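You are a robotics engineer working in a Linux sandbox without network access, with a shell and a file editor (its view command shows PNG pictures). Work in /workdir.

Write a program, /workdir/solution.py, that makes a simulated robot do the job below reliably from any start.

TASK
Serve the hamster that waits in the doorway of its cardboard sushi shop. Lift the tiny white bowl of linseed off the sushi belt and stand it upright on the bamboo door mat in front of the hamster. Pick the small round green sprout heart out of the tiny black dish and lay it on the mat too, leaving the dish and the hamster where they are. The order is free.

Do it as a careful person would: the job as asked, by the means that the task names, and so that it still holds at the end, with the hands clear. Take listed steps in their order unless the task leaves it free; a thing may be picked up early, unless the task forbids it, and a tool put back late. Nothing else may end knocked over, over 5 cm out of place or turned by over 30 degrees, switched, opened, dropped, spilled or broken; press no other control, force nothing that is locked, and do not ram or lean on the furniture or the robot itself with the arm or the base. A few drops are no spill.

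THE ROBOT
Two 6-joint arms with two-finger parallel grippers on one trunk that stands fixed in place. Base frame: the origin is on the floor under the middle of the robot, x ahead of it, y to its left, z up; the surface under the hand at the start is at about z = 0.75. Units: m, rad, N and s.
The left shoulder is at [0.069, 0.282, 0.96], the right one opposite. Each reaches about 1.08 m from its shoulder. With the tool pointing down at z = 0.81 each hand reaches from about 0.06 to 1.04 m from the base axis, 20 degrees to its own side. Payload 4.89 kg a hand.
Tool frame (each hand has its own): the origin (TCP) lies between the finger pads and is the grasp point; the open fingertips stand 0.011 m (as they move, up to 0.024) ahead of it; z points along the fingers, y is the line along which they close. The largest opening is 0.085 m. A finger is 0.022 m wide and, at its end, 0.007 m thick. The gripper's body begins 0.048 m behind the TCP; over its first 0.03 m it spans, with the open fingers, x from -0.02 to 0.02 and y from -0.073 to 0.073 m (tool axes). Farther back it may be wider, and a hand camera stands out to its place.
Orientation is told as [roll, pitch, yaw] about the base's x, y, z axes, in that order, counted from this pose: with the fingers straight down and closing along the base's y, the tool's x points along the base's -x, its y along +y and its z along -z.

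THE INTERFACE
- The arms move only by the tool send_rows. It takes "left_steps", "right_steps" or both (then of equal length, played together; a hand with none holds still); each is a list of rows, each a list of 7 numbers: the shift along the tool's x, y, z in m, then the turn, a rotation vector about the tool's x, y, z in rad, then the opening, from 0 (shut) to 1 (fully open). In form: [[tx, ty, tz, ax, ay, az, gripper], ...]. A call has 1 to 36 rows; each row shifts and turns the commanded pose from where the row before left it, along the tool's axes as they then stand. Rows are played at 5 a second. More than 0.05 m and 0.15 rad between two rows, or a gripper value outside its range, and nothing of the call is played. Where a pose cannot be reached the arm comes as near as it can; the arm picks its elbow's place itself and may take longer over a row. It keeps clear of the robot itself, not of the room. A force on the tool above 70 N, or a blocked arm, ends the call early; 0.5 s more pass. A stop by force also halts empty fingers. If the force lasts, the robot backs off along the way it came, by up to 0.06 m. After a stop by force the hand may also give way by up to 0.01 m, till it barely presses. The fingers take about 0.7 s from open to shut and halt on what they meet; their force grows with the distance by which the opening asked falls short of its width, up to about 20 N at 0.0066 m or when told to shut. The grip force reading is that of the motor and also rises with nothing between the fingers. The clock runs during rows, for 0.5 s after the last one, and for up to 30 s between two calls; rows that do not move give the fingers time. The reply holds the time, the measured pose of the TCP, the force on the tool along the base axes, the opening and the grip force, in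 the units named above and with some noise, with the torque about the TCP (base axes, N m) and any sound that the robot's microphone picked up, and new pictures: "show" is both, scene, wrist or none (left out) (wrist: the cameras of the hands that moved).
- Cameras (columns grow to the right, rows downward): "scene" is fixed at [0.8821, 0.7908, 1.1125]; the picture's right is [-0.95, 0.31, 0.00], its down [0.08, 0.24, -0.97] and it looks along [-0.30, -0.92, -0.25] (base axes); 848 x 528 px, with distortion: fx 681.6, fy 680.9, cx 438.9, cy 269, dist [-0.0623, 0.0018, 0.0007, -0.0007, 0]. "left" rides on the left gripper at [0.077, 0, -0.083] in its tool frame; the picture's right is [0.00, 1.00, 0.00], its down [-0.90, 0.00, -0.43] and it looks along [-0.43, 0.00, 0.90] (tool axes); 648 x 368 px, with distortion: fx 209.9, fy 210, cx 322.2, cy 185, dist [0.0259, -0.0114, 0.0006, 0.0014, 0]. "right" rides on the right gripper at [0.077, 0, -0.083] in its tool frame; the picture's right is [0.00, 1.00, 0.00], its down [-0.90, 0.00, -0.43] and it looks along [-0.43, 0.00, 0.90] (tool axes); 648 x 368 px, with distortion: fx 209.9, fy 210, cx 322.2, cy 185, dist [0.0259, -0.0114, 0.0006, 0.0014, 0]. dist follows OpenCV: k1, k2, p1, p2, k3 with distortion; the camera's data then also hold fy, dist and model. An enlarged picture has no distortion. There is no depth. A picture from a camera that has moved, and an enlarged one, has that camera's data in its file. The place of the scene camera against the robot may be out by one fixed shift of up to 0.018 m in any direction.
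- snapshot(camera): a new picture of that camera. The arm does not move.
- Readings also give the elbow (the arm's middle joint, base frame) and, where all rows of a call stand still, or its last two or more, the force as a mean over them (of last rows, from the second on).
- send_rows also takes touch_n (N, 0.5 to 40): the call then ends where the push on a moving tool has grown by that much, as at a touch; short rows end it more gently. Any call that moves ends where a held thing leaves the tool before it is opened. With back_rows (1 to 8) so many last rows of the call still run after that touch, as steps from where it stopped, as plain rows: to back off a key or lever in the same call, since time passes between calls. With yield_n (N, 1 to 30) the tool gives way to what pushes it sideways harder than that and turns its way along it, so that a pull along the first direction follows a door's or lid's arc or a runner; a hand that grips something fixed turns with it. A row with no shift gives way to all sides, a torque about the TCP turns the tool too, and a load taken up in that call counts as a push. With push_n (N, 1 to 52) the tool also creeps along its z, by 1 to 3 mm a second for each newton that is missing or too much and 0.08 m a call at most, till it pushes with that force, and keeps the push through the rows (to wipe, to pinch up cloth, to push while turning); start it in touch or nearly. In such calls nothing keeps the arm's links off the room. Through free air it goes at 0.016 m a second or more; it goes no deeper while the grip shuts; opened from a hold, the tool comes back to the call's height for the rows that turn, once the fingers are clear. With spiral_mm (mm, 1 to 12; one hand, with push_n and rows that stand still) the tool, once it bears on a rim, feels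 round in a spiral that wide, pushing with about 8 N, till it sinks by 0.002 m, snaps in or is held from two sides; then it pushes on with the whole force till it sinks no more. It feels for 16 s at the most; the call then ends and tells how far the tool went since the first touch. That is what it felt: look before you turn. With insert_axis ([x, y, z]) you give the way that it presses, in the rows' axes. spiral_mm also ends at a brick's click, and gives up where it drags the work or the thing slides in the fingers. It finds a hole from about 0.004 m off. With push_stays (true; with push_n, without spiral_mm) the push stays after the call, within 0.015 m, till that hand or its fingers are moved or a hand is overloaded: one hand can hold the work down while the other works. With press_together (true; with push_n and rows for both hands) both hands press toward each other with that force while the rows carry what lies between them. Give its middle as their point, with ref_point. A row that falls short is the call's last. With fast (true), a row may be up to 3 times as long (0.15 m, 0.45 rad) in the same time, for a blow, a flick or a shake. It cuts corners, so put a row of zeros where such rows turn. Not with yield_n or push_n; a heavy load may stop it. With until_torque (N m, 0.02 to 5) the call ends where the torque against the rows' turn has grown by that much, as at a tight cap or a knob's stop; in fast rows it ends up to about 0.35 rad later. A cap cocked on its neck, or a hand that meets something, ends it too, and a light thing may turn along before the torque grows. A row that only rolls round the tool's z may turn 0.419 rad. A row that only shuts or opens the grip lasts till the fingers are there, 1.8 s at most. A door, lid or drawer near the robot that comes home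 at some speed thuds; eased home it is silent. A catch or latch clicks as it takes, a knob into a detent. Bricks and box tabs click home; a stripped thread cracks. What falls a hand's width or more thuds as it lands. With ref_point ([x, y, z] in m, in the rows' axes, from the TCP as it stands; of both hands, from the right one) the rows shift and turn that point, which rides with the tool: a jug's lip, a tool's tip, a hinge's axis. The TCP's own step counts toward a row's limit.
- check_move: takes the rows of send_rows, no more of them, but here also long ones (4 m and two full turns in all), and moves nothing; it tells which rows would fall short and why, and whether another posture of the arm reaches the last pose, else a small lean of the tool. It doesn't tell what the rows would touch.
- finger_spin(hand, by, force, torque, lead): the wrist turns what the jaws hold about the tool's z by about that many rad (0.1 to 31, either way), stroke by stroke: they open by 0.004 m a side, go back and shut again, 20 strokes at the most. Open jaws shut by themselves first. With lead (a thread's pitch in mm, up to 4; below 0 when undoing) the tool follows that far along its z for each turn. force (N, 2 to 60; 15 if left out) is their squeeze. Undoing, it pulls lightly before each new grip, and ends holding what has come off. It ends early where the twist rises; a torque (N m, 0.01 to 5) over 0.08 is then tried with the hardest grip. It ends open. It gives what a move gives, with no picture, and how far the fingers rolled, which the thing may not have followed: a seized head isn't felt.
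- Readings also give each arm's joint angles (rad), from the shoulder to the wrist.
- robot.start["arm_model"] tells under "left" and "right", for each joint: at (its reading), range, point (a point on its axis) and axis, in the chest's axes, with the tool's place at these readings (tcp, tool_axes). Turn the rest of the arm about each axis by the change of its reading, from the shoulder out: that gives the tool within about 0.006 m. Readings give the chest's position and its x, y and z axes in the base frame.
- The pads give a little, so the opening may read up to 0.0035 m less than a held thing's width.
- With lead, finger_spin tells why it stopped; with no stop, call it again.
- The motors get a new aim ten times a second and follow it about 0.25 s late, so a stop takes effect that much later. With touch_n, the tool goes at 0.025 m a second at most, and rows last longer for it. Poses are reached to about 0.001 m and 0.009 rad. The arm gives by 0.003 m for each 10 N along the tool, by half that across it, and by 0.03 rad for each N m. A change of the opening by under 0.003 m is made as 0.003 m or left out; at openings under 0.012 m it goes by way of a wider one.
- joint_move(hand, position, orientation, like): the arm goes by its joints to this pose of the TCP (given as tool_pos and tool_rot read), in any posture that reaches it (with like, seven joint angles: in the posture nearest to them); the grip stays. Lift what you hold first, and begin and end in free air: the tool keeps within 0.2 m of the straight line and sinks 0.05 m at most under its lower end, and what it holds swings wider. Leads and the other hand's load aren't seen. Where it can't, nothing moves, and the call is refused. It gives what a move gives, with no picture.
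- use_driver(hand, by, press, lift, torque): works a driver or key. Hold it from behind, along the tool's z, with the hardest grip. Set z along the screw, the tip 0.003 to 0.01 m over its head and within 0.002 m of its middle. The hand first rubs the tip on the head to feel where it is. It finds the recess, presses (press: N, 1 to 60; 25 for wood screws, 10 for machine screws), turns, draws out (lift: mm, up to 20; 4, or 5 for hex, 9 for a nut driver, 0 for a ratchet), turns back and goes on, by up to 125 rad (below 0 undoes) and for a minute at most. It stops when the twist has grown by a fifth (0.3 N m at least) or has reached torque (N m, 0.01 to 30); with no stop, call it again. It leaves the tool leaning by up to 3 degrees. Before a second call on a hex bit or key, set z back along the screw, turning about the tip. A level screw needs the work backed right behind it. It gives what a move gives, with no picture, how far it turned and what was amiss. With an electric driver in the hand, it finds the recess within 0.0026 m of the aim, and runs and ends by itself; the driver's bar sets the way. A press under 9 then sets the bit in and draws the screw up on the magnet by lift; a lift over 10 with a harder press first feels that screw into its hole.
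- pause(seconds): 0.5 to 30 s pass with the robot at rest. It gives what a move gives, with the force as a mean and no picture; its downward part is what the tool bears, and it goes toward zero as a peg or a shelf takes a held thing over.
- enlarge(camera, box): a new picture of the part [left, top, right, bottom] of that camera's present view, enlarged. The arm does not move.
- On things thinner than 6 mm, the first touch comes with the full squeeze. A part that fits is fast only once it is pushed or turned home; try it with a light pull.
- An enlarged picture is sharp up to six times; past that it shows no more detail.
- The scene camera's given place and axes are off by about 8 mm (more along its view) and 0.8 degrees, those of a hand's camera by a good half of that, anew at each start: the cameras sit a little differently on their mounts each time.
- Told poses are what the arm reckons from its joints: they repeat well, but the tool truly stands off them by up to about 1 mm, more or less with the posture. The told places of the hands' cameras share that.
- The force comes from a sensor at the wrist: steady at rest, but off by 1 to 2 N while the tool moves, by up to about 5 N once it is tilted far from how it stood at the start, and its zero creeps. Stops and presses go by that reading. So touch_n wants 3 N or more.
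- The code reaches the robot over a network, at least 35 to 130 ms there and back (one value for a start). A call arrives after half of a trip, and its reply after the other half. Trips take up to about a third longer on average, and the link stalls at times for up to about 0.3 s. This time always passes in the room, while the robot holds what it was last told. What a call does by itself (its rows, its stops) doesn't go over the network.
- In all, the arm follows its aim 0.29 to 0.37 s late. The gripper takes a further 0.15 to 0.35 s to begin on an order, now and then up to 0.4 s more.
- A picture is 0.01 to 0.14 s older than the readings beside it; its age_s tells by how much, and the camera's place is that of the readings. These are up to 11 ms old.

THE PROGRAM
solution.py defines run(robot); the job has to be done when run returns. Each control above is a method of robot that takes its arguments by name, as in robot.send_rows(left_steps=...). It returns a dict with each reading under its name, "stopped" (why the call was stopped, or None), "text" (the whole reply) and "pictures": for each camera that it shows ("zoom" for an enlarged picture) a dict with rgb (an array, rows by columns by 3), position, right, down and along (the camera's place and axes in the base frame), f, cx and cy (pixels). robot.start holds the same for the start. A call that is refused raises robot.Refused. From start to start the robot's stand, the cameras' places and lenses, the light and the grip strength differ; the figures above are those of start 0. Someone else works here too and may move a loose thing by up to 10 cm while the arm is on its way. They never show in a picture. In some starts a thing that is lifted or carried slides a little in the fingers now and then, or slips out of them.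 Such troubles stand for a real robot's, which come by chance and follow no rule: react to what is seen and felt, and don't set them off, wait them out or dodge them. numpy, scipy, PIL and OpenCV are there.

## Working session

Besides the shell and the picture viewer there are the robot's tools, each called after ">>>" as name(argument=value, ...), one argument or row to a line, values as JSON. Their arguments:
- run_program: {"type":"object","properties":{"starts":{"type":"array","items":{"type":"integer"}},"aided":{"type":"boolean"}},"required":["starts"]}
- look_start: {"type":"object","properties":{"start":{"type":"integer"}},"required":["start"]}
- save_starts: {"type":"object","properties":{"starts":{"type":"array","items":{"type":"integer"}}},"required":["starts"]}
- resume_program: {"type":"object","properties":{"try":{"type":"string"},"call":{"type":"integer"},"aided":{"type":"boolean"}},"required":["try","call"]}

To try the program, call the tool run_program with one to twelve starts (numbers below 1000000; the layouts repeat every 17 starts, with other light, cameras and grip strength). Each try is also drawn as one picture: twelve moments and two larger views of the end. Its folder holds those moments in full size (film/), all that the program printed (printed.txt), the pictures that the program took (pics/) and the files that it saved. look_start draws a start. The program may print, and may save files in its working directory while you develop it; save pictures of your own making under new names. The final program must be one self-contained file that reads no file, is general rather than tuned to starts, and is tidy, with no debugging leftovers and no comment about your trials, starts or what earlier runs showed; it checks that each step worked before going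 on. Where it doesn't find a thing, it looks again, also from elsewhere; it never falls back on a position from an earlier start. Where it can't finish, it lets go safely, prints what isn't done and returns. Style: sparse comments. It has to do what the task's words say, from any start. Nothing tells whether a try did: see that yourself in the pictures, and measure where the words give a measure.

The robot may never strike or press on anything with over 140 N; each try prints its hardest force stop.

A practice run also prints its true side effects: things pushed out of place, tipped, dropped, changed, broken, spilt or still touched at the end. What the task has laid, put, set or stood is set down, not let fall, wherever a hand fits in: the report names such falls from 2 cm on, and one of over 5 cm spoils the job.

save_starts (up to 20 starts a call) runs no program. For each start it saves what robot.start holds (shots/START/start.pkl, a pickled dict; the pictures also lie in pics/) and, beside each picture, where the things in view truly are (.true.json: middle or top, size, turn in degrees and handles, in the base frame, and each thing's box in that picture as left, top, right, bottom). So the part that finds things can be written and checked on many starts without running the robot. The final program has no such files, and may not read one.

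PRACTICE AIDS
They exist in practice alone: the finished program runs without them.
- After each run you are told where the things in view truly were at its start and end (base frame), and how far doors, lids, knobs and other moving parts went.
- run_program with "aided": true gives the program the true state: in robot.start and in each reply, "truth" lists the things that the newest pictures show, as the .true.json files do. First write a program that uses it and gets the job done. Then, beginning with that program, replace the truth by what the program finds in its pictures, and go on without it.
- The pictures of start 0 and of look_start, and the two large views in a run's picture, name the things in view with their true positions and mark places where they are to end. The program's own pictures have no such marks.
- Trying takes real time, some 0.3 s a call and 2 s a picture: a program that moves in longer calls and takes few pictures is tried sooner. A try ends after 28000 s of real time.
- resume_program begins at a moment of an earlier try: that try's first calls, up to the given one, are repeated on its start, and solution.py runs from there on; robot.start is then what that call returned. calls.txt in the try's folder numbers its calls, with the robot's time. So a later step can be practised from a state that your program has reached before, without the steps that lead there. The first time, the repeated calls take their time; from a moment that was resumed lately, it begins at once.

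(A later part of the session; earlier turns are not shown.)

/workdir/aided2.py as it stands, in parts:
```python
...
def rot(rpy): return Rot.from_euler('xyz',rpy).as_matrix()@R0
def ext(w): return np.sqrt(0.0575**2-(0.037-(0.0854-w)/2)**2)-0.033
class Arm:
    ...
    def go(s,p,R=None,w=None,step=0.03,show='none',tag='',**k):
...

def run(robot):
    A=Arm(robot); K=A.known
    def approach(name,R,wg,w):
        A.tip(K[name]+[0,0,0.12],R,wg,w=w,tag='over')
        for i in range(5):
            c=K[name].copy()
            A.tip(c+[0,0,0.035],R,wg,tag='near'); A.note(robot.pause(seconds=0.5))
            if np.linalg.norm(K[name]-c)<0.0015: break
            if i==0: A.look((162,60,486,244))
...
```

>>> run_program(
  starts=[2,3,4,5,6,7,8,9],
  aided=true,
)

```text
start 2: the program ran to its end; ended at 53 s after 28 calls; force stops 0; side effects: none; picture: runs/006_start2/film.png
truly, at the start (base frame, m): mini bowl middle [0.789, 0.338, 0.813], turned -90.0 degrees; bamboo door mat top [0.97, 0.034, 0.758], turned -90.0 degrees; sprout heart middle [0.858, 0.059, 0.809], turned -90.0 degrees; lap reset button middle [0.714, -0.216, 0.814], slid to -0.0 (shut 0.0, open 0.002); direction lever middle [0.654, -0.19, 0.814], turned to -24.0 degrees (shut -24.0, open 24.0); lantern switch middle [0.662, -0.23, 0.798], turned to -11.0 degrees (shut -11.0, open 11.0); speed dial middle [0.662, -0.137, 0.802], turned to 0.0 degrees (shut -120.0, open 120.0); belt switch middle [0.662, -0.082, 0.798], turned to -11.0 degrees (shut -11.0, open 11.0); dusting brush middle [0.83, -0.148, 0.831], turned -91.0 degrees; lid middle [0.78, -0.46, 0.96], turned -90.0 degrees; water dish middle [0.65, -0.32, 0.765], turned -90.0 degrees; brush pot middle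 [0.83, -0.13, 0.793], turned -90.0 degrees; belt switch box cord middle [0.82, -0.292, 0.76]; belt switch box plug middle [0.897, -0.355, 0.835], turned -90.0 degrees; water bottle middle [0.78, -0.46, 0.856], turned -90.0 degrees; sponge middle [0.65, -0.43, 0.766]
truly, at the end (base frame, m): mini bowl middle [0.971, 0.06, 0.765], turned -77.0 degrees; bamboo door mat top [0.97, 0.034, 0.758], turned -90.0 degrees; sprout heart middle [0.97, 0.024, 0.764], turned -104.0 degrees; black mini dish middle [0.859, 0.06, 0.804], turned -89.0 degrees; bamboo blind middle [1.012, 0.039, 0.845], turned to -0.0 degrees (shut 0.0, open 185.0); red mini plate middle [0.846, 0.105, 0.808], turned -84.0 degrees; mini gourd ornament middle [0.795, 0.14, 0.819], turned -90.0 degrees; cardboard mini stool middle [0.912, 0.148, 0.773], turned -65.0 degrees; bamboo door mat middle [0.986, 0.034, 0.757], turned -90.0 degrees; lap reset button middle [0.714, -0.216, 0.814], slid to -0.0 (shut 0.0, open 0.002); hamster figure middle [1.034, 0.049, 0.779], turned -90.0 degrees; direction lever middle [0.654, -0.19, 0.814], turned to -24.0 degrees (shut -24.0, open 24.0); mini pagoda ornament middle [0.794, 0.169, 0.82], turned -95.0 degrees; red mini plate middle [0.747, 0.121, 0.808], turned -82.0 degrees; lantern switch middle [0.662, -0.23, 0.798], turned to -11.0 degrees (shut -11.0, open 11.0); mini bonsai ornament middle [0.798, 0.197, 0.818], turned -96.0 degrees
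truly, parts that move: lap reset button slides from 0 (shut) to 2 (open) mm: -0 at the start, -0 to -0 on the way, -0 at the end; direction lever turns from -24 (shut) to 24 (open) degrees: -24 at the start, -24 to -24 on the way, -24 at the end; lantern switch turns from -11 (shut) to 11 (open) degrees: -11 at the start, -11 to -11 on the way, -11 at the end; speed dial turns from -120 (shut) to 120 (open) degrees: 0 at the start, 0 to 0 on the way, 0 at the end; belt switch turns from -11 (shut) to 11 (open) degrees: -11 at the start, -11 to -11 on the way, -11 at the end; bedroom lid turns from 0 (shut) to 105 (open) degrees: -0 at the start, -0 to -0 on the way, -0 at the end; bamboo blind turns from 0 (shut) to 185 (open) degrees: -0 at the start, -0 to -0 on the way, -0 at the end

start 3: the program ran to its end; ended at 51 s after 28 calls; force stops 0; side effects: none; picture: runs/006_start3/film.png
truly, at the start (base frame, m): mini bowl middle [0.739, 0.288, 0.813], turned -90.0 degrees; bamboo door mat top [0.92, -0.016, 0.758], turned -90.0 degrees; sprout heart middle [0.808, 0.009, 0.809], turned -90.0 degrees; direction lever middle [0.604, -0.24, 0.814], turned to -24.0 degrees (shut -24.0, open 24.0); speed dial middle [0.612, -0.187, 0.802], turned to 0.0 degrees (shut -120.0, open 120.0); lap reset button middle [0.664, -0.266, 0.814], slid to -0.0 (shut 0.0, open 0.002); lantern switch middle [0.612, -0.28, 0.798], turned to -11.0 degrees (shut -11.0, open 11.0); dried chicken shred middle [0.697, 0.216, 0.809], turned -42.0 degrees; chequered mini plate middle [0.697, 0.216, 0.808], turned -70.0 degrees; belt switch middle [0.612, -0.132, 0.798], turned to -11.0 degrees (shut -11.0, open 11.0); mini teapot ornament middle [0.744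, 0.206, 0.818], turned -112.0 degrees; white mini plate middle [0.8, 0.252, 0.808], turned -90.0 degrees; mini cask ornament middle [0.745, 0.176, 0.815], turned -102.0 degrees; broccoli floret middle [0.637, 0.395, 0.766], turned -98.0 degrees; dusting brush middle [0.78, -0.198, 0.831], turned -91.0 degrees; mini bonsai ornament middle [0.748, 0.147, 0.818], turned -96.0 degrees
truly, at the end (base frame, m): mini bowl middle [0.921, 0.009, 0.765], turned -92.0 degrees; bamboo door mat top [0.92, -0.016, 0.758], turned -90.0 degrees; sprout heart middle [0.92, -0.027, 0.764], turned -105.0 degrees; black mini dish middle [0.808, 0.01, 0.804], turned -90.0 degrees; bamboo blind middle [0.962, -0.011, 0.845], turned to -0.0 degrees (shut 0.0, open 185.0); red mini plate middle [0.796, 0.055, 0.808], turned -84.0 degrees; direction lever middle [0.604, -0.24, 0.814], turned to -24.0 degrees (shut -24.0, open 24.0); mini gourd ornament middle [0.745, 0.09, 0.819], turned -90.0 degrees; cardboard mini stool middle [0.862, 0.098, 0.773], turned -65.0 degrees; bamboo door mat middle [0.935, -0.016, 0.757], turned -90.0 degrees; speed dial middle [0.612, -0.187, 0.802], turned to 0.0 degrees (shut -120.0, open 120.0); lap reset button middle [0.664, -0.266, 0.814], slid to -0.0 (shut 0.0, open 0.002); hamster figure middle [0.984, -0.001, 0.779], turned -90.0 degrees; mini pagoda ornament middle [0.744, 0.119, 0.82], turned -95.0 degrees; lantern switch middle [0.612, -0.28, 0.798], turned to -11.0 degrees (shut -11.0, open 11.0); red mini plate middle [0.697, 0.071, 0.808], turned -82.0 degrees
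truly, parts that move: direction lever turns from -24 (shut) to 24 (open) degrees: -24 at the start, -24 to -24 on the way, -24 at the end; speed dial turns from -120 (shut) to 120 (open) degrees: 0 at the start, 0 to 0 on the way, 0 at the end; lap reset button slides from 0 (shut) to 2 (open) mm: -0 at the start, -0 to -0 on the way, -0 at the end; lantern switch turns from -11 (shut) to 11 (open) degrees: -11 at the start, -11 to -11 on the way, -11 at the end; belt switch turns from -11 (shut) to 11 (open) degrees: -11 at the start, -11 to -11 on the way, -11 at the end; bedroom lid turns from 0 (shut) to 105 (open) degrees: -0 at the start, -0 to -0 on the way, -0 at the end; bamboo blind turns from 0 (shut) to 185 (open) degrees: -0 at the start, -0 to -0 on the way, -0 at the end

start 4: the program ran to its end; ended at 49 s after 28 calls; force stops 0; side effects: none; picture: runs/006_start4/film.png
truly, at the start (base frame, m): mini bowl middle [0.739, 0.338, 0.813], turned -90.0 degrees; bamboo door mat top [0.92, 0.034, 0.758], turned -90.0 degrees; sprout heart middle [0.808, 0.059, 0.809], turned -90.0 degrees; belt switch middle [0.612, -0.082, 0.798], turned to -11.0 degrees (shut -11.0, open 11.0); speed dial middle [0.612, -0.137, 0.802], turned to 0.0 degrees (shut -120.0, open 120.0); direction lever middle [0.604, -0.19, 0.814], turned to -24.0 degrees (shut -24.0, open 24.0); dusting brush middle [0.78, -0.148, 0.831], turned -91.0 degrees; lap reset button middle [0.664, -0.216, 0.814], slid to -0.0 (shut 0.0, open 0.002); lantern switch middle [0.612, -0.23, 0.798], turned to -11.0 degrees (shut -11.0, open 11.0); brush pot middle [0.78, -0.13, 0.793], turned -90.0 degrees; red mini plate middle [0.697, 0.121, 0.808], turned -82.0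 degrees; black mini dish middle [0.808, 0.06, 0.804], turned -90.0 degrees; carrot cube middle [0.584, 0.447, 0.765], turned -93.0 degrees; mini sushi roll middle [0.612, 0.469, 0.765], turned -114.0 degrees; carrot cube middle [0.612, 0.44, 0.765], turned -109.0 degrees; mini sushi roll middle [0.583, 0.482, 0.765], turned -69.0 degrees
truly, at the end (base frame, m): mini bowl middle [0.921, 0.06, 0.765], turned -76.0 degrees; bamboo door mat top [0.92, 0.034, 0.758], turned -90.0 degrees; sprout heart middle [0.92, 0.024, 0.764], turned -104.0 degrees; black mini dish middle [0.808, 0.06, 0.804], turned -90.0 degrees; bamboo blind middle [0.962, 0.039, 0.845], turned to -0.0 degrees (shut 0.0, open 185.0); red mini plate middle [0.796, 0.105, 0.808], turned -84.0 degrees; mini gourd ornament middle [0.745, 0.14, 0.819], turned -90.0 degrees; cardboard mini stool middle [0.862, 0.148, 0.773], turned -65.0 degrees; bamboo door mat middle [0.936, 0.034, 0.757], turned -90.0 degrees; hamster figure middle [0.984, 0.049, 0.779], turned -90.0 degrees; mini pagoda ornament middle [0.744, 0.169, 0.82], turned -95.0 degrees; belt switch middle [0.612, -0.082, 0.798], turned to -11.0 degrees (shut -11.0, open 11.0); speed dial middle [0.612, -0.137, 0.802], turned to 0.0 degrees (shut -120.0, open 120.0); red mini plate middle [0.697, 0.121, 0.808], turned -82.0 degrees; mini bonsai ornament middle [0.748, 0.197, 0.818], turned -96.0 degrees; direction lever middle [0.604, -0.19, 0.814], turned to -24.0 degrees (shut -24.0, open 24.0)
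truly, parts that move: belt switch turns from -11 (shut) to 11 (open) degrees: -11 at the start, -11 to -11 on the way, -11 at the end; speed dial turns from -120 (shut) to 120 (open) degrees: 0 at the start, 0 to 0 on the way, 0 at the end; direction lever turns from -24 (shut) to 24 (open) degrees: -24 at the start, -24 to -24 on the way, -24 at the end; lap reset button slides from 0 (shut) to 2 (open) mm: -0 at the start, -0 to -0 on the way, -0 at the end; lantern switch turns from -11 (shut) to 11 (open) degrees: -11 at the start, -11 to -11 on the way, -11 at the end; bedroom lid turns from 0 (shut) to 105 (open) degrees: -0 at the start, -0 to -0 on the way, -0 at the end; bamboo blind turns from 0 (shut) to 185 (open) degrees: -0 at the start, -0 to -0 on the way, -0 at the end

start 5: the program ran to its end; ended at 51 s after 28 calls; force stops 0; side effects: none; picture: runs/006_start5/film.png
truly, at the start (base frame, m): mini bowl middle [0.789, 0.338, 0.813], turned -90.0 degrees; bamboo door mat top [0.97, 0.034, 0.758], turned -90.0 degrees; sprout heart middle [0.858, 0.059, 0.809], turned -90.0 degrees; direction lever middle [0.654, -0.19, 0.814], turned to -24.0 degrees (shut -24.0, open 24.0); speed dial middle [0.662, -0.137, 0.802], turned to 0.0 degrees (shut -120.0, open 120.0); carrot cube middle [0.634, 0.447, 0.765], turned -93.0 degrees; lantern switch middle [0.662, -0.23, 0.798], turned to -11.0 degrees (shut -11.0, open 11.0); lap reset button middle [0.714, -0.216, 0.814], slid to -0.0 (shut 0.0, open 0.002); carrot cube middle [0.662, 0.44, 0.765], turned -109.0 degrees; mini sushi roll middle [0.633, 0.482, 0.765], turned -69.0 degrees; belt switch middle [0.662, -0.082, 0.798], turned to -11.0 degrees (shut -11.0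, open 11.0); cardboard mini stool middle [0.686, 0.254, 0.77], turned -88.0 degrees; mini sushi roll middle [0.662, 0.469, 0.765], turned -114.0 degrees; broccoli floret middle [0.687, 0.445, 0.766], turned -98.0 degrees; egg mini sushi middle [0.633, 0.514, 0.765], turned -105.0 degrees; dried chicken shred middle [0.747, 0.266, 0.809], turned -42.0 degrees
truly, at the end (base frame, m): mini bowl middle [0.971, 0.059, 0.765], turned -76.0 degrees; bamboo door mat top [0.97, 0.034, 0.758], turned -90.0 degrees; sprout heart middle [0.971, 0.024, 0.764], turned -104.0 degrees; black mini dish middle [0.858, 0.06, 0.804], turned -90.0 degrees; bamboo blind middle [1.012, 0.039, 0.845], turned to -0.0 degrees (shut 0.0, open 185.0); red mini plate middle [0.846, 0.105, 0.808], turned -84.0 degrees; mini gourd ornament middle [0.795, 0.14, 0.819], turned -90.0 degrees; cardboard mini stool middle [0.912, 0.148, 0.773], turned -65.0 degrees; bamboo door mat middle [0.986, 0.034, 0.757], turned -90.0 degrees; hamster figure middle [1.034, 0.049, 0.779], turned -90.0 degrees; mini pagoda ornament middle [0.794, 0.169, 0.82], turned -95.0 degrees; red mini plate middle [0.747, 0.121, 0.808], turned -82.0 degrees; mini bonsai ornament middle [0.798, 0.197, 0.818], turned -96.0 degrees; dusting brush middle [0.83, -0.148, 0.831], turned -91.0 degrees; brush pot middle [0.83, -0.13, 0.793], turned -90.0 degrees; mini cask ornament middle [0.795, 0.226, 0.815], turned -102.0 degrees
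truly, parts that move: direction lever turns from -24 (shut) to 24 (open) degrees: -24 at the start, -24 to -24 on the way, -24 at the end; speed dial turns from -120 (shut) to 120 (open) degrees: 0 at the start, 0 to 0 on the way, 0 at the end; lantern switch turns from -11 (shut) to 11 (open) degrees: -11 at the start, -11 to -11 on the way, -11 at the end; lap reset button slides from 0 (shut) to 2 (open) mm: -0 at the start, -0 to -0 on the way, -0 at the end; belt switch turns from -11 (shut) to 11 (open) degrees: -11 at the start, -11 to -11 on the way, -11 at the end; bedroom lid turns from 0 (shut) to 105 (open) degrees: -0 at the start, -0 to -0 on the way, -0 at the end; bamboo blind turns from 0 (shut) to 185 (open) degrees: -0 at the start, -0 to -0 on the way, -0 at the end

start 6: the program ran to its end; ended at 53 s after 28 calls; force stops 0; side effects: none; picture: runs/006_start6/film.png
truly, at the start (base frame, m): mini bowl middle [0.739, 0.288, 0.813], turned -90.0 degrees; bamboo door mat top [0.92, -0.016, 0.758], turned -90.0 degrees; sprout heart middle [0.808, 0.009, 0.809], turned -90.0 degrees; carrot cube middle [0.584, 0.397, 0.765], turned -93.0 degrees; carrot cube middle [0.612, 0.39, 0.765], turned -109.0 degrees; mini sushi roll middle [0.612, 0.419, 0.765], turned -114.0 degrees; broccoli floret middle [0.637, 0.395, 0.766], turned -98.0 degrees; mini sushi roll middle [0.582, 0.432, 0.765], turned -69.0 degrees; egg mini sushi middle [0.613, 0.451, 0.765], turned -96.0 degrees; cucumber slice middle [0.638, 0.43, 0.762], turned -111.0 degrees; food tray middle [0.612, 0.442, 0.761], turned -90.0 degrees; egg mini sushi middle [0.583, 0.464, 0.765], turned -105.0 degrees; broccoli floret middle [0.642, 0.46, 0.766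], turned -89.0 degrees; carrot mini sushi middle [0.611, 0.483, 0.765], turned -101.0 degrees; carrot mini sushi middle [0.585, 0.496, 0.765], turned -56.0 degrees; dried chicken shred middle [0.697, 0.216, 0.809], turned -42.0 degrees
truly, at the end (base frame, m): mini bowl middle [0.921, 0.009, 0.765], turned -76.0 degrees; bamboo door mat top [0.92, -0.016, 0.758], turned -90.0 degrees; sprout heart middle [0.92, -0.027, 0.764], turned -105.0 degrees; black mini dish middle [0.808, 0.01, 0.804], turned -90.0 degrees; bamboo blind middle [0.962, -0.011, 0.845], turned to -0.0 degrees (shut 0.0, open 185.0); red mini plate middle [0.796, 0.055, 0.808], turned -84.0 degrees; mini gourd ornament middle [0.745, 0.09, 0.819], turned -90.0 degrees; cardboard mini stool middle [0.862, 0.098, 0.773], turned -65.0 degrees; bamboo door mat middle [0.935, -0.016, 0.757], turned -90.0 degrees; hamster figure middle [0.984, -0.001, 0.779], turned -90.0 degrees; mini pagoda ornament middle [0.744, 0.119, 0.82], turned -95.0 degrees; red mini plate middle [0.697, 0.071, 0.808], turned -82.0 degrees; mini bonsai ornament middle [0.748, 0.147, 0.818], turned -96.0 degrees; dusting brush middle [0.78, -0.198, 0.831], turned -91.0 degrees; brush pot middle [0.78, -0.18, 0.793], turned -90.0 degrees; mini cask ornament middle [0.745, 0.176, 0.815], turned -102.0 degrees
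truly, parts that move: direction lever turns from -24 (shut) to 24 (open) degrees: -24 at the start, -24 to -24 on the way, -24 at the end; speed dial turns from -120 (shut) to 120 (open) degrees: 0 at the start, 0 to 0 on the way, 0 at the end; bedroom lid turns from 0 (shut) to 105 (open) degrees: -0 at the start, -0 to -0 on the way, -0 at the end; bamboo blind turns from 0 (shut) to 185 (open) degrees: -0 at the start, -0 to -0 on the way, -0 at the end

start 7: the program ran to its end; ended at 51 s after 28 calls; force stops 0; side effects: none; picture: runs/006_start7/film.png
truly, at the start (base frame, m): mini bowl middle [0.739, 0.338, 0.813], turned -90.0 degrees; bamboo door mat top [0.92, 0.034, 0.758], turned -90.0 degrees; sprout heart middle [0.808, 0.059, 0.809], turned -90.0 degrees; direction lever middle [0.604, -0.19, 0.814], turned to -24.0 degrees (shut -24.0, open 24.0); speed dial middle [0.612, -0.137, 0.802], turned to 0.0 degrees (shut -120.0, open 120.0); lap reset button middle [0.664, -0.216, 0.814], slid to -0.0 (shut 0.0, open 0.002); belt switch middle [0.612, -0.082, 0.798], turned to -11.0 degrees (shut -11.0, open 11.0); dusting brush middle [0.78, -0.148, 0.831], turned -91.0 degrees; carrot cube middle [0.584, 0.447, 0.765], turned -93.0 degrees; mini sushi roll middle [0.612, 0.469, 0.765], turned -114.0 degrees; mini sushi roll middle [0.583, 0.482, 0.765], turned -69.0 degrees; carrot cube middle [0.612, 0.44, 0.765], turned -109.0 degrees; lantern switch middle [0.612, -0.23, 0.798], turned to -11.0 degrees (shut -11.0, open 11.0); broccoli floret middle [0.637, 0.445, 0.766], turned -98.0 degrees; egg mini sushi middle [0.613, 0.501, 0.765], turned -96.0 degrees; egg mini sushi middle [0.583, 0.514, 0.765], turned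 -105.0 degrees
truly, at the end (base frame, m): mini bowl middle [0.921, 0.06, 0.765], turned -94.0 degrees; bamboo door mat top [0.92, 0.034, 0.758], turned -90.0 degrees; sprout heart middle [0.92, 0.024, 0.764], turned -104.0 degrees; black mini dish middle [0.808, 0.06, 0.804], turned -90.0 degrees; bamboo blind middle [0.962, 0.039, 0.845], turned to -0.0 degrees (shut 0.0, open 185.0); red mini plate middle [0.796, 0.105, 0.808], turned -84.0 degrees; mini gourd ornament middle [0.745, 0.14, 0.819], turned -90.0 degrees; cardboard mini stool middle [0.862, 0.148, 0.773], turned -65.0 degrees; bamboo door mat middle [0.936, 0.034, 0.757], turned -90.0 degrees; hamster figure middle [0.984, 0.049, 0.779], turned -90.0 degrees; direction lever middle [0.604, -0.19, 0.814], turned to -24.0 degrees (shut -24.0, open 24.0); speed dial middle [0.612, -0.137, 0.802], turned to 0.0 degrees (shut -120.0, open 120.0); lap reset button middle [0.664, -0.216, 0.814], slid to -0.0 (shut 0.0, open 0.002); mini pagoda ornament middle [0.744, 0.169, 0.82], turned -95.0 degrees; red mini plate middle [0.697, 0.121, 0.808], turned -82.0 degrees; belt switch middle [0.612, -0.082, 0.798], turned to -11.0 degrees (shut -11.0, open 11.0)
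truly, parts that move: direction lever turns from -24 (shut) to 24 (open) degrees: -24 at the start, -24 to -24 on the way, -24 at the end; speed dial turns from -120 (shut) to 120 (open) degrees: 0 at the start, 0 to 0 on the way, 0 at the end; lap reset button slides from 0 (shut) to 2 (open) mm: -0 at the start, -0 to -0 on the way, -0 at the end; belt switch turns from -11 (shut) to 11 (open) degrees: -11 at the start, -11 to -11 on the way, -11 at the end; lantern switch turns from -11 (shut) to 11 (open) degrees: -11 at the start, -11 to -11 on the way, -11 at the end; bedroom lid turns from 0 (shut) to 105 (open) degrees: -0 at the start, -0 to -0 on the way, -0 at the end; bamboo blind turns from 0 (shut) to 185 (open) degrees: -0 at the start, -0 to -0 on the way, -0 at the end

start 8: the program ran to its end; ended at 53 s after 28 calls; force stops 0; side effects: none; picture: runs/006_start8/film.png
truly, at the start (base frame, m): mini bowl middle [0.789, 0.338, 0.813], turned -90.0 degrees; bamboo door mat top [0.97, 0.034, 0.758], turned -90.0 degrees; sprout heart middle [0.858, 0.059, 0.809], turned -90.0 degrees; direction lever middle [0.654, -0.19, 0.814], turned to -24.0 degrees (shut -24.0, open 24.0); speed dial middle [0.662, -0.137, 0.802], turned to 0.0 degrees (shut -120.0, open 120.0); belt switch middle [0.662, -0.082, 0.798], turned to -11.0 degrees (shut -11.0, open 11.0); lantern switch middle [0.662, -0.23, 0.798], turned to -11.0 degrees (shut -11.0, open 11.0); lap reset button middle [0.714, -0.216, 0.814], slid to -0.0 (shut 0.0, open 0.002); food pellet middle [0.626, 0.67, 0.768], turned -87.0 degrees; carrot cube middle [0.627, 0.718, 0.767], turned 73.0 degrees; pumpkin seed middle [0.621, 0.762, 0.763], turned -54.0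 degrees; apple piece middle [0.623, 0.797, 0.767], turned 72.0 degrees; broccoli floret middle [0.659, 0.661, 0.768], turned -59.0 degrees; carrot mini sushi middle [0.635, 0.546, 0.765], turned -56.0 degrees; dusting brush middle [0.83, -0.148, 0.831], turned -91.0 degrees; food pellet middle [0.666, 0.693, 0.768], turned -34.0 degrees
truly, at the end (base frame, m): mini bowl middle [0.971, 0.059, 0.765], turned -76.0 degrees; bamboo door mat top [0.97, 0.034, 0.758], turned -90.0 degrees; sprout heart middle [0.97, 0.024, 0.764], turned -103.0 degrees; black mini dish middle [0.858, 0.06, 0.804], turned -90.0 degrees; bamboo blind middle [1.012, 0.039, 0.845], turned to -0.0 degrees (shut 0.0, open 185.0); red mini plate middle [0.846, 0.105, 0.808], turned -84.0 degrees; mini gourd ornament middle [0.795, 0.14, 0.819], turned -90.0 degrees; cardboard mini stool middle [0.912, 0.148, 0.773], turned -65.0 degrees; bamboo door mat middle [0.986, 0.034, 0.757], turned -90.0 degrees; hamster figure middle [1.034, 0.049, 0.779], turned -90.0 degrees; mini pagoda ornament middle [0.794, 0.169, 0.82], turned -95.0 degrees; red mini plate middle [0.747, 0.121, 0.808], turned -82.0 degrees; mini bonsai ornament middle [0.798, 0.197, 0.818], turned -96.0 degrees; dusting brush middle [0.83, -0.148, 0.831], turned -91.0 degrees; brush pot middle [0.83, -0.13, 0.793], turned -90.0 degrees; mini cask ornament middle [0.795, 0.226, 0.815], turned -102.0 degrees
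truly, parts that move: direction lever turns from -24 (shut) to 24 (open) degrees: -24 at the start, -24 to -24 on the way, -24 at the end; speed dial turns from -120 (shut) to 120 (open) degrees: 0 at the start, 0 to 0 on the way, 0 at the end; belt switch turns from -11 (shut) to 11 (open) degrees: -11 at the start, -11 to -11 on the way, -11 at the end; lantern switch turns from -11 (shut) to 11 (open) degrees: -11 at the start, -11 to -11 on the way, -11 at the end; lap reset button slides from 0 (shut) to 2 (open) mm: -0 at the start, -0 to -0 on the way, -0 at the end; bedroom lid turns from 0 (shut) to 105 (open) degrees: -0 at the start, -0 to -0 on the way, -0 at the end; bamboo blind turns from 0 (shut) to 185 (open) degrees: -0 at the start, -0 to -0 on the way, -0 at the end

start 9: the program ran to its end; ended at 47 s after 28 calls; force stops 0; side effects: none; picture: runs/006_start9/film.png
truly, at the start (base frame, m): mini bowl middle [0.739, 0.288, 0.813], turned -90.0 degrees; bamboo door mat top [0.92, -0.016, 0.758], turned -90.0 degrees; sprout heart middle [0.808, 0.009, 0.809], turned -90.0 degrees; carrot cube middle [0.584, 0.397, 0.765], turned -93.0 degrees; direction lever middle [0.604, -0.24, 0.814], turned to -24.0 degrees (shut -24.0, open 24.0); speed dial middle [0.612, -0.187, 0.802], turned to 0.0 degrees (shut -120.0, open 120.0); belt switch middle [0.612, -0.132, 0.798], turned to -11.0 degrees (shut -11.0, open 11.0); carrot cube middle [0.612, 0.39, 0.765], turned -109.0 degrees; mini sushi roll middle [0.582, 0.432, 0.765], turned -69.0 degrees; mini sushi roll middle [0.612, 0.419, 0.765], turned -114.0 degrees; lap reset button middle [0.664, -0.266, 0.814], slid to -0.0 (shut 0.0, open 0.002); broccoli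 floret middle [0.637, 0.395, 0.766], turned -98.0 degrees; egg mini sushi middle [0.583, 0.464, 0.765], turned -105.0 degrees; egg mini sushi middle [0.613, 0.451, 0.765], turned -96.0 degrees; dried chicken shred middle [0.697, 0.216, 0.809], turned -42.0 degrees; chequered mini plate middle [0.697, 0.216, 0.808], turned -70.0 degrees
truly, at the end (base frame, m): mini bowl middle [0.921, 0.009, 0.765], turned -76.0 degrees; bamboo door mat top [0.92, -0.016, 0.758], turned -90.0 degrees; sprout heart middle [0.92, -0.027, 0.764], turned -105.0 degrees; black mini dish middle [0.808, 0.01, 0.804], turned -90.0 degrees; bamboo blind middle [0.962, -0.011, 0.845], turned to -0.0 degrees (shut 0.0, open 185.0); red mini plate middle [0.796, 0.055, 0.808], turned -84.0 degrees; mini gourd ornament middle [0.745, 0.09, 0.819], turned -90.0 degrees; cardboard mini stool middle [0.862, 0.098, 0.773], turned -65.0 degrees; bamboo door mat middle [0.936, -0.016, 0.757], turned -90.0 degrees; hamster figure middle [0.984, -0.001, 0.779], turned -90.0 degrees; mini pagoda ornament middle [0.744, 0.119, 0.82], turned -95.0 degrees; red mini plate middle [0.697, 0.071, 0.808], turned -82.0 degrees; cress sprig middle [0.806, 0.163, 0.807], turned -25.0 degrees; mini bonsai ornament middle [0.748, 0.147, 0.818], turned -96.0 degrees; dusting brush middle [0.78, -0.198, 0.831], turned -91.0 degrees; brush pot middle [0.78, -0.18, 0.793], turned -90.0 degrees
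truly, parts that move: direction lever turns from -24 (shut) to 24 (open) degrees: -24 at the start, -24 to -24 on the way, -24 at the end; speed dial turns from -120 (shut) to 120 (open) degrees: 0 at the start, 0 to 0 on the way, 0 at the end; belt switch turns from -11 (shut) to 11 (open) degrees: -11 at the start, -11 to -11 on the way, -11 at the end; lap reset button slides from 0 (shut) to 2 (open) mm: -0 at the start, -0 to -0 on the way, -0 at the end; bedroom lid turns from 0 (shut) to 105 (open) degrees: -0 at the start, -0 to -0 on the way, -0 at the end; bamboo blind turns from 0 (shut) to 185 (open) degrees: -0 at the start, -0 to -0 on the way, -0 at the end
```

```bash
cd /workdir; for s in 2 3 4 5 6 7 8 9; do echo "== $s"; awk '/^(grip|lift|carry|lower)/{printf "%s w=%s g=%s | ", $1, $(NF-4), $(NF-3)} /TRUTH/{ if ($0 ~ /dish|mat|hamster/ || prev !~ /^(lift|carry|lower)/) printf "\n  [after %s]%s\n", prev, $0; else printf "tilt%s ", $(NF-2)} !/TRUTH/{prev=$1}' runs/006_start$s/log.txt | grep -v "after open.*sprout" ; echo; done
```

```text
== 2
grip w=0.0253 g=27.3 | lift w=0.0253 g=27.3 | tilt0 carry1 w=0.0253 g=27.3 | tilt1 carry2 w=0.0253 g=27.4 | tilt1 carry3 w=0.0253 g=27.2 | tilt1 lower w=0.0253 g=27.5 | tilt1 grip w=0.0113 g=19.7 | lift w=0.0113 g=19.3 | tilt2 carry w=0.0113 g=20.3 | tilt14 lower w=0.0113 g=19.3 | tilt14 

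== 3
grip w=0.0251 g=18.5 | lift w=0.0251 g=17.2 | tilt1 carry1 w=0.0251 g=17.8 | tilt0 carry2 w=0.0251 g=17.8 | tilt0 carry3 w=0.0251 g=17.4 | tilt1 lower w=0.0251 g=17.0 | tilt1 grip w=0.0109 g=12.7 | lift w=0.0109 g=12.2 | tilt1 carry w=0.0109 g=12.6 | tilt16 lower w=0.0109 g=11.6 | tilt16 

== 4
grip w=0.0252 g=17.6 | lift w=0.0252 g=17.9 | tilt0 carry1 w=0.0252 g=17.8 | tilt0 carry2 w=0.0252 g=17.7 | tilt0 carry3 w=0.0252 g=17.8 | tilt0 lower w=0.0252 g=18.0 | tilt0 grip w=0.0112 g=10.7 | lift w=0.0112 g=11.3 | tilt1 carry w=0.0112 g=10.9 | tilt16 lower w=0.0112 g=10.5 | tilt16 

== 5
grip w=0.0252 g=43.2 | lift w=0.0252 g=43.1 | tilt0 carry1 w=0.0252 g=42.9 | tilt0 carry2 w=0.0252 g=42.9 | tilt0 carry3 w=0.0252 g=42.6 | tilt0 lower w=0.0252 g=42.8 | tilt0 grip w=0.0105 g=23.4 | lift w=0.0105 g=22.8 | tilt1 carry w=0.0105 g=23.4 | tilt16 lower w=0.0105 g=23.1 | tilt16 

== 6
grip w=0.0251 g=17.5 | lift w=0.0251 g=17.2 | tilt1 carry1 w=0.0251 g=17.0 | tilt1 carry2 w=0.0251 g=17.2 | tilt1 carry3 w=0.0251 g=17.1 | tilt1 lower w=0.0251 g=17.6 | tilt1 grip w=0.0108 g=15.4 | lift w=0.0108 g=14.9 | tilt1 carry w=0.0108 g=15.6 | tilt16 lower w=0.0108 g=15.1 | tilt16 

== 7
grip w=0.0253 g=22.3 | lift w=0.0253 g=21.6 | tilt1 carry1 w=0.0253 g=22.3 | tilt1 carry2 w=0.0253 g=22.2 | tilt2 carry3 w=0.0253 g=21.7 | tilt2 lower w=0.0253 g=22.2 | tilt2 grip w=0.0108 g=12.2 | lift w=0.0108 g=12.2 | tilt1 carry w=0.0108 g=11.8 | tilt16 lower w=0.0108 g=11.9 | tilt16 

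== 8
grip w=0.0252 g=18.8 | lift w=0.0252 g=18.8 | tilt1 carry1 w=0.0252 g=19.4 | tilt1 carry2 w=0.0252 g=19.0 | tilt1 carry3 w=0.0252 g=19.2 | tilt1 lower w=0.0252 g=19.1 | tilt1 grip w=0.0104 g=16.3 | lift w=0.0104 g=15.7 | tilt2 carry w=0.0104 g=15.9 | tilt16 lower w=0.0104 g=15.8 | tilt16 

== 9
grip w=0.0251 g=25.8 | lift w=0.0251 g=24.7 | tilt1 carry1 w=0.0251 g=25.0 | tilt1 carry2 w=0.0251 g=25.1 | tilt1 carry3 w=0.0251 g=25.4 | tilt1 lower w=0.0251 g=24.4 | tilt1 grip w=0.0106 g=14.9 | lift w=0.0106 g=14.2 | tilt1 carry w=0.0106 g=14.6 | tilt16 lower w=0.0106 g=14.4 | tilt16 
```

```bash
cd /workdir
python - <<'EOF'
s=open('aided2.py').read()
s=s[:s.index('def run(robot)')]
s+='''
import pickle
def run(robot):
    A=Arm(robot); K=A.known; out={}
    b=K['mini bowl'].copy(); c=b+[0.012,-0.14,-0.007]
    def pic(name,box=None):
        r=robot.enlarge(camera='left',box=list(box)) if box else robot.snapshot(camera='left')
        p=r['pictures']['zoom' if box else 'left']; p=dict(p); p['tool']=(A.last['left_tool_pos'],A.last['left_tool_rot'],A.last['left_grip_width']); out[name]=p
    def view(name,t,d,rpy,box=(162,40,486,224),**k):
        R=rot(rpy); u=R@np.array([-0.2,0,0.98])
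        p=np.array(t)-d*u-R@[0.077,0,-0.083]
        A.go(p,R,step=0.045,tag=name+str(np.round(p,3)),**k); robot.pause(seconds=0.5); pic(name,box)
    rp=np.array(robot.start['right_tool_pos']); d=(np.array([0.45,-0.3,1.08])-rp)/8
    robot.send_rows(right_steps=[[-d[0],d[1],-d[2],0,0,0,1]]*8)
    A.go([0.66,0.2,1.06],rot([0,0,0]),step=0.045,tag='survey'); robot.pause(seconds=0.5); pic('over')
    view('c0',c,0.27,[0,0.1,0]); pic('f85',(214,190,430,312))
    view('c1',c,0.27,[0,-0.3,0.6])
    view('c2',c+[0,0.05,0],0.27,[0.3,0.1,0.9])
    view('c3',c+[0,0.05,0],0.27,[-0.3,0.1,0])
    view('c4',c,0.27,[0,-0.3,-0.6])
    view('c5',c+[0.03,-0.03,0],0.27,[0,0.1,-0.9])
    view('c6',c+[0.05,-0.08,0],0.26,[0,0,-0.3],w=0.02); pic('f20',(268,190,376,251)); pic('f20b',(214,190,430,312))
    view('m0',c+[0.18,-0.16,-0.05],0.32,[0,-0.25,-0.2],(216,70,432,192))
    view('s0',K['sprout heart'],0.17,[0,0,0],(268,105,376,166))
    A.go(A.p+[0,0,0.07])
    view('b0',K['mini bowl'],0.26,[0,0,0],(268,105,376,166))
    view('b1',K['mini bowl'],0.18,[0,-0.33,-0.5],(268,105,376,166))
    out['truth']=dict(K)
    pickle.dump(out,open('views.pkl','wb'))
'''
open('collect1.py','w').write(s)
EOF
cp collect1.py solution.py
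```

```text
(no output)
```

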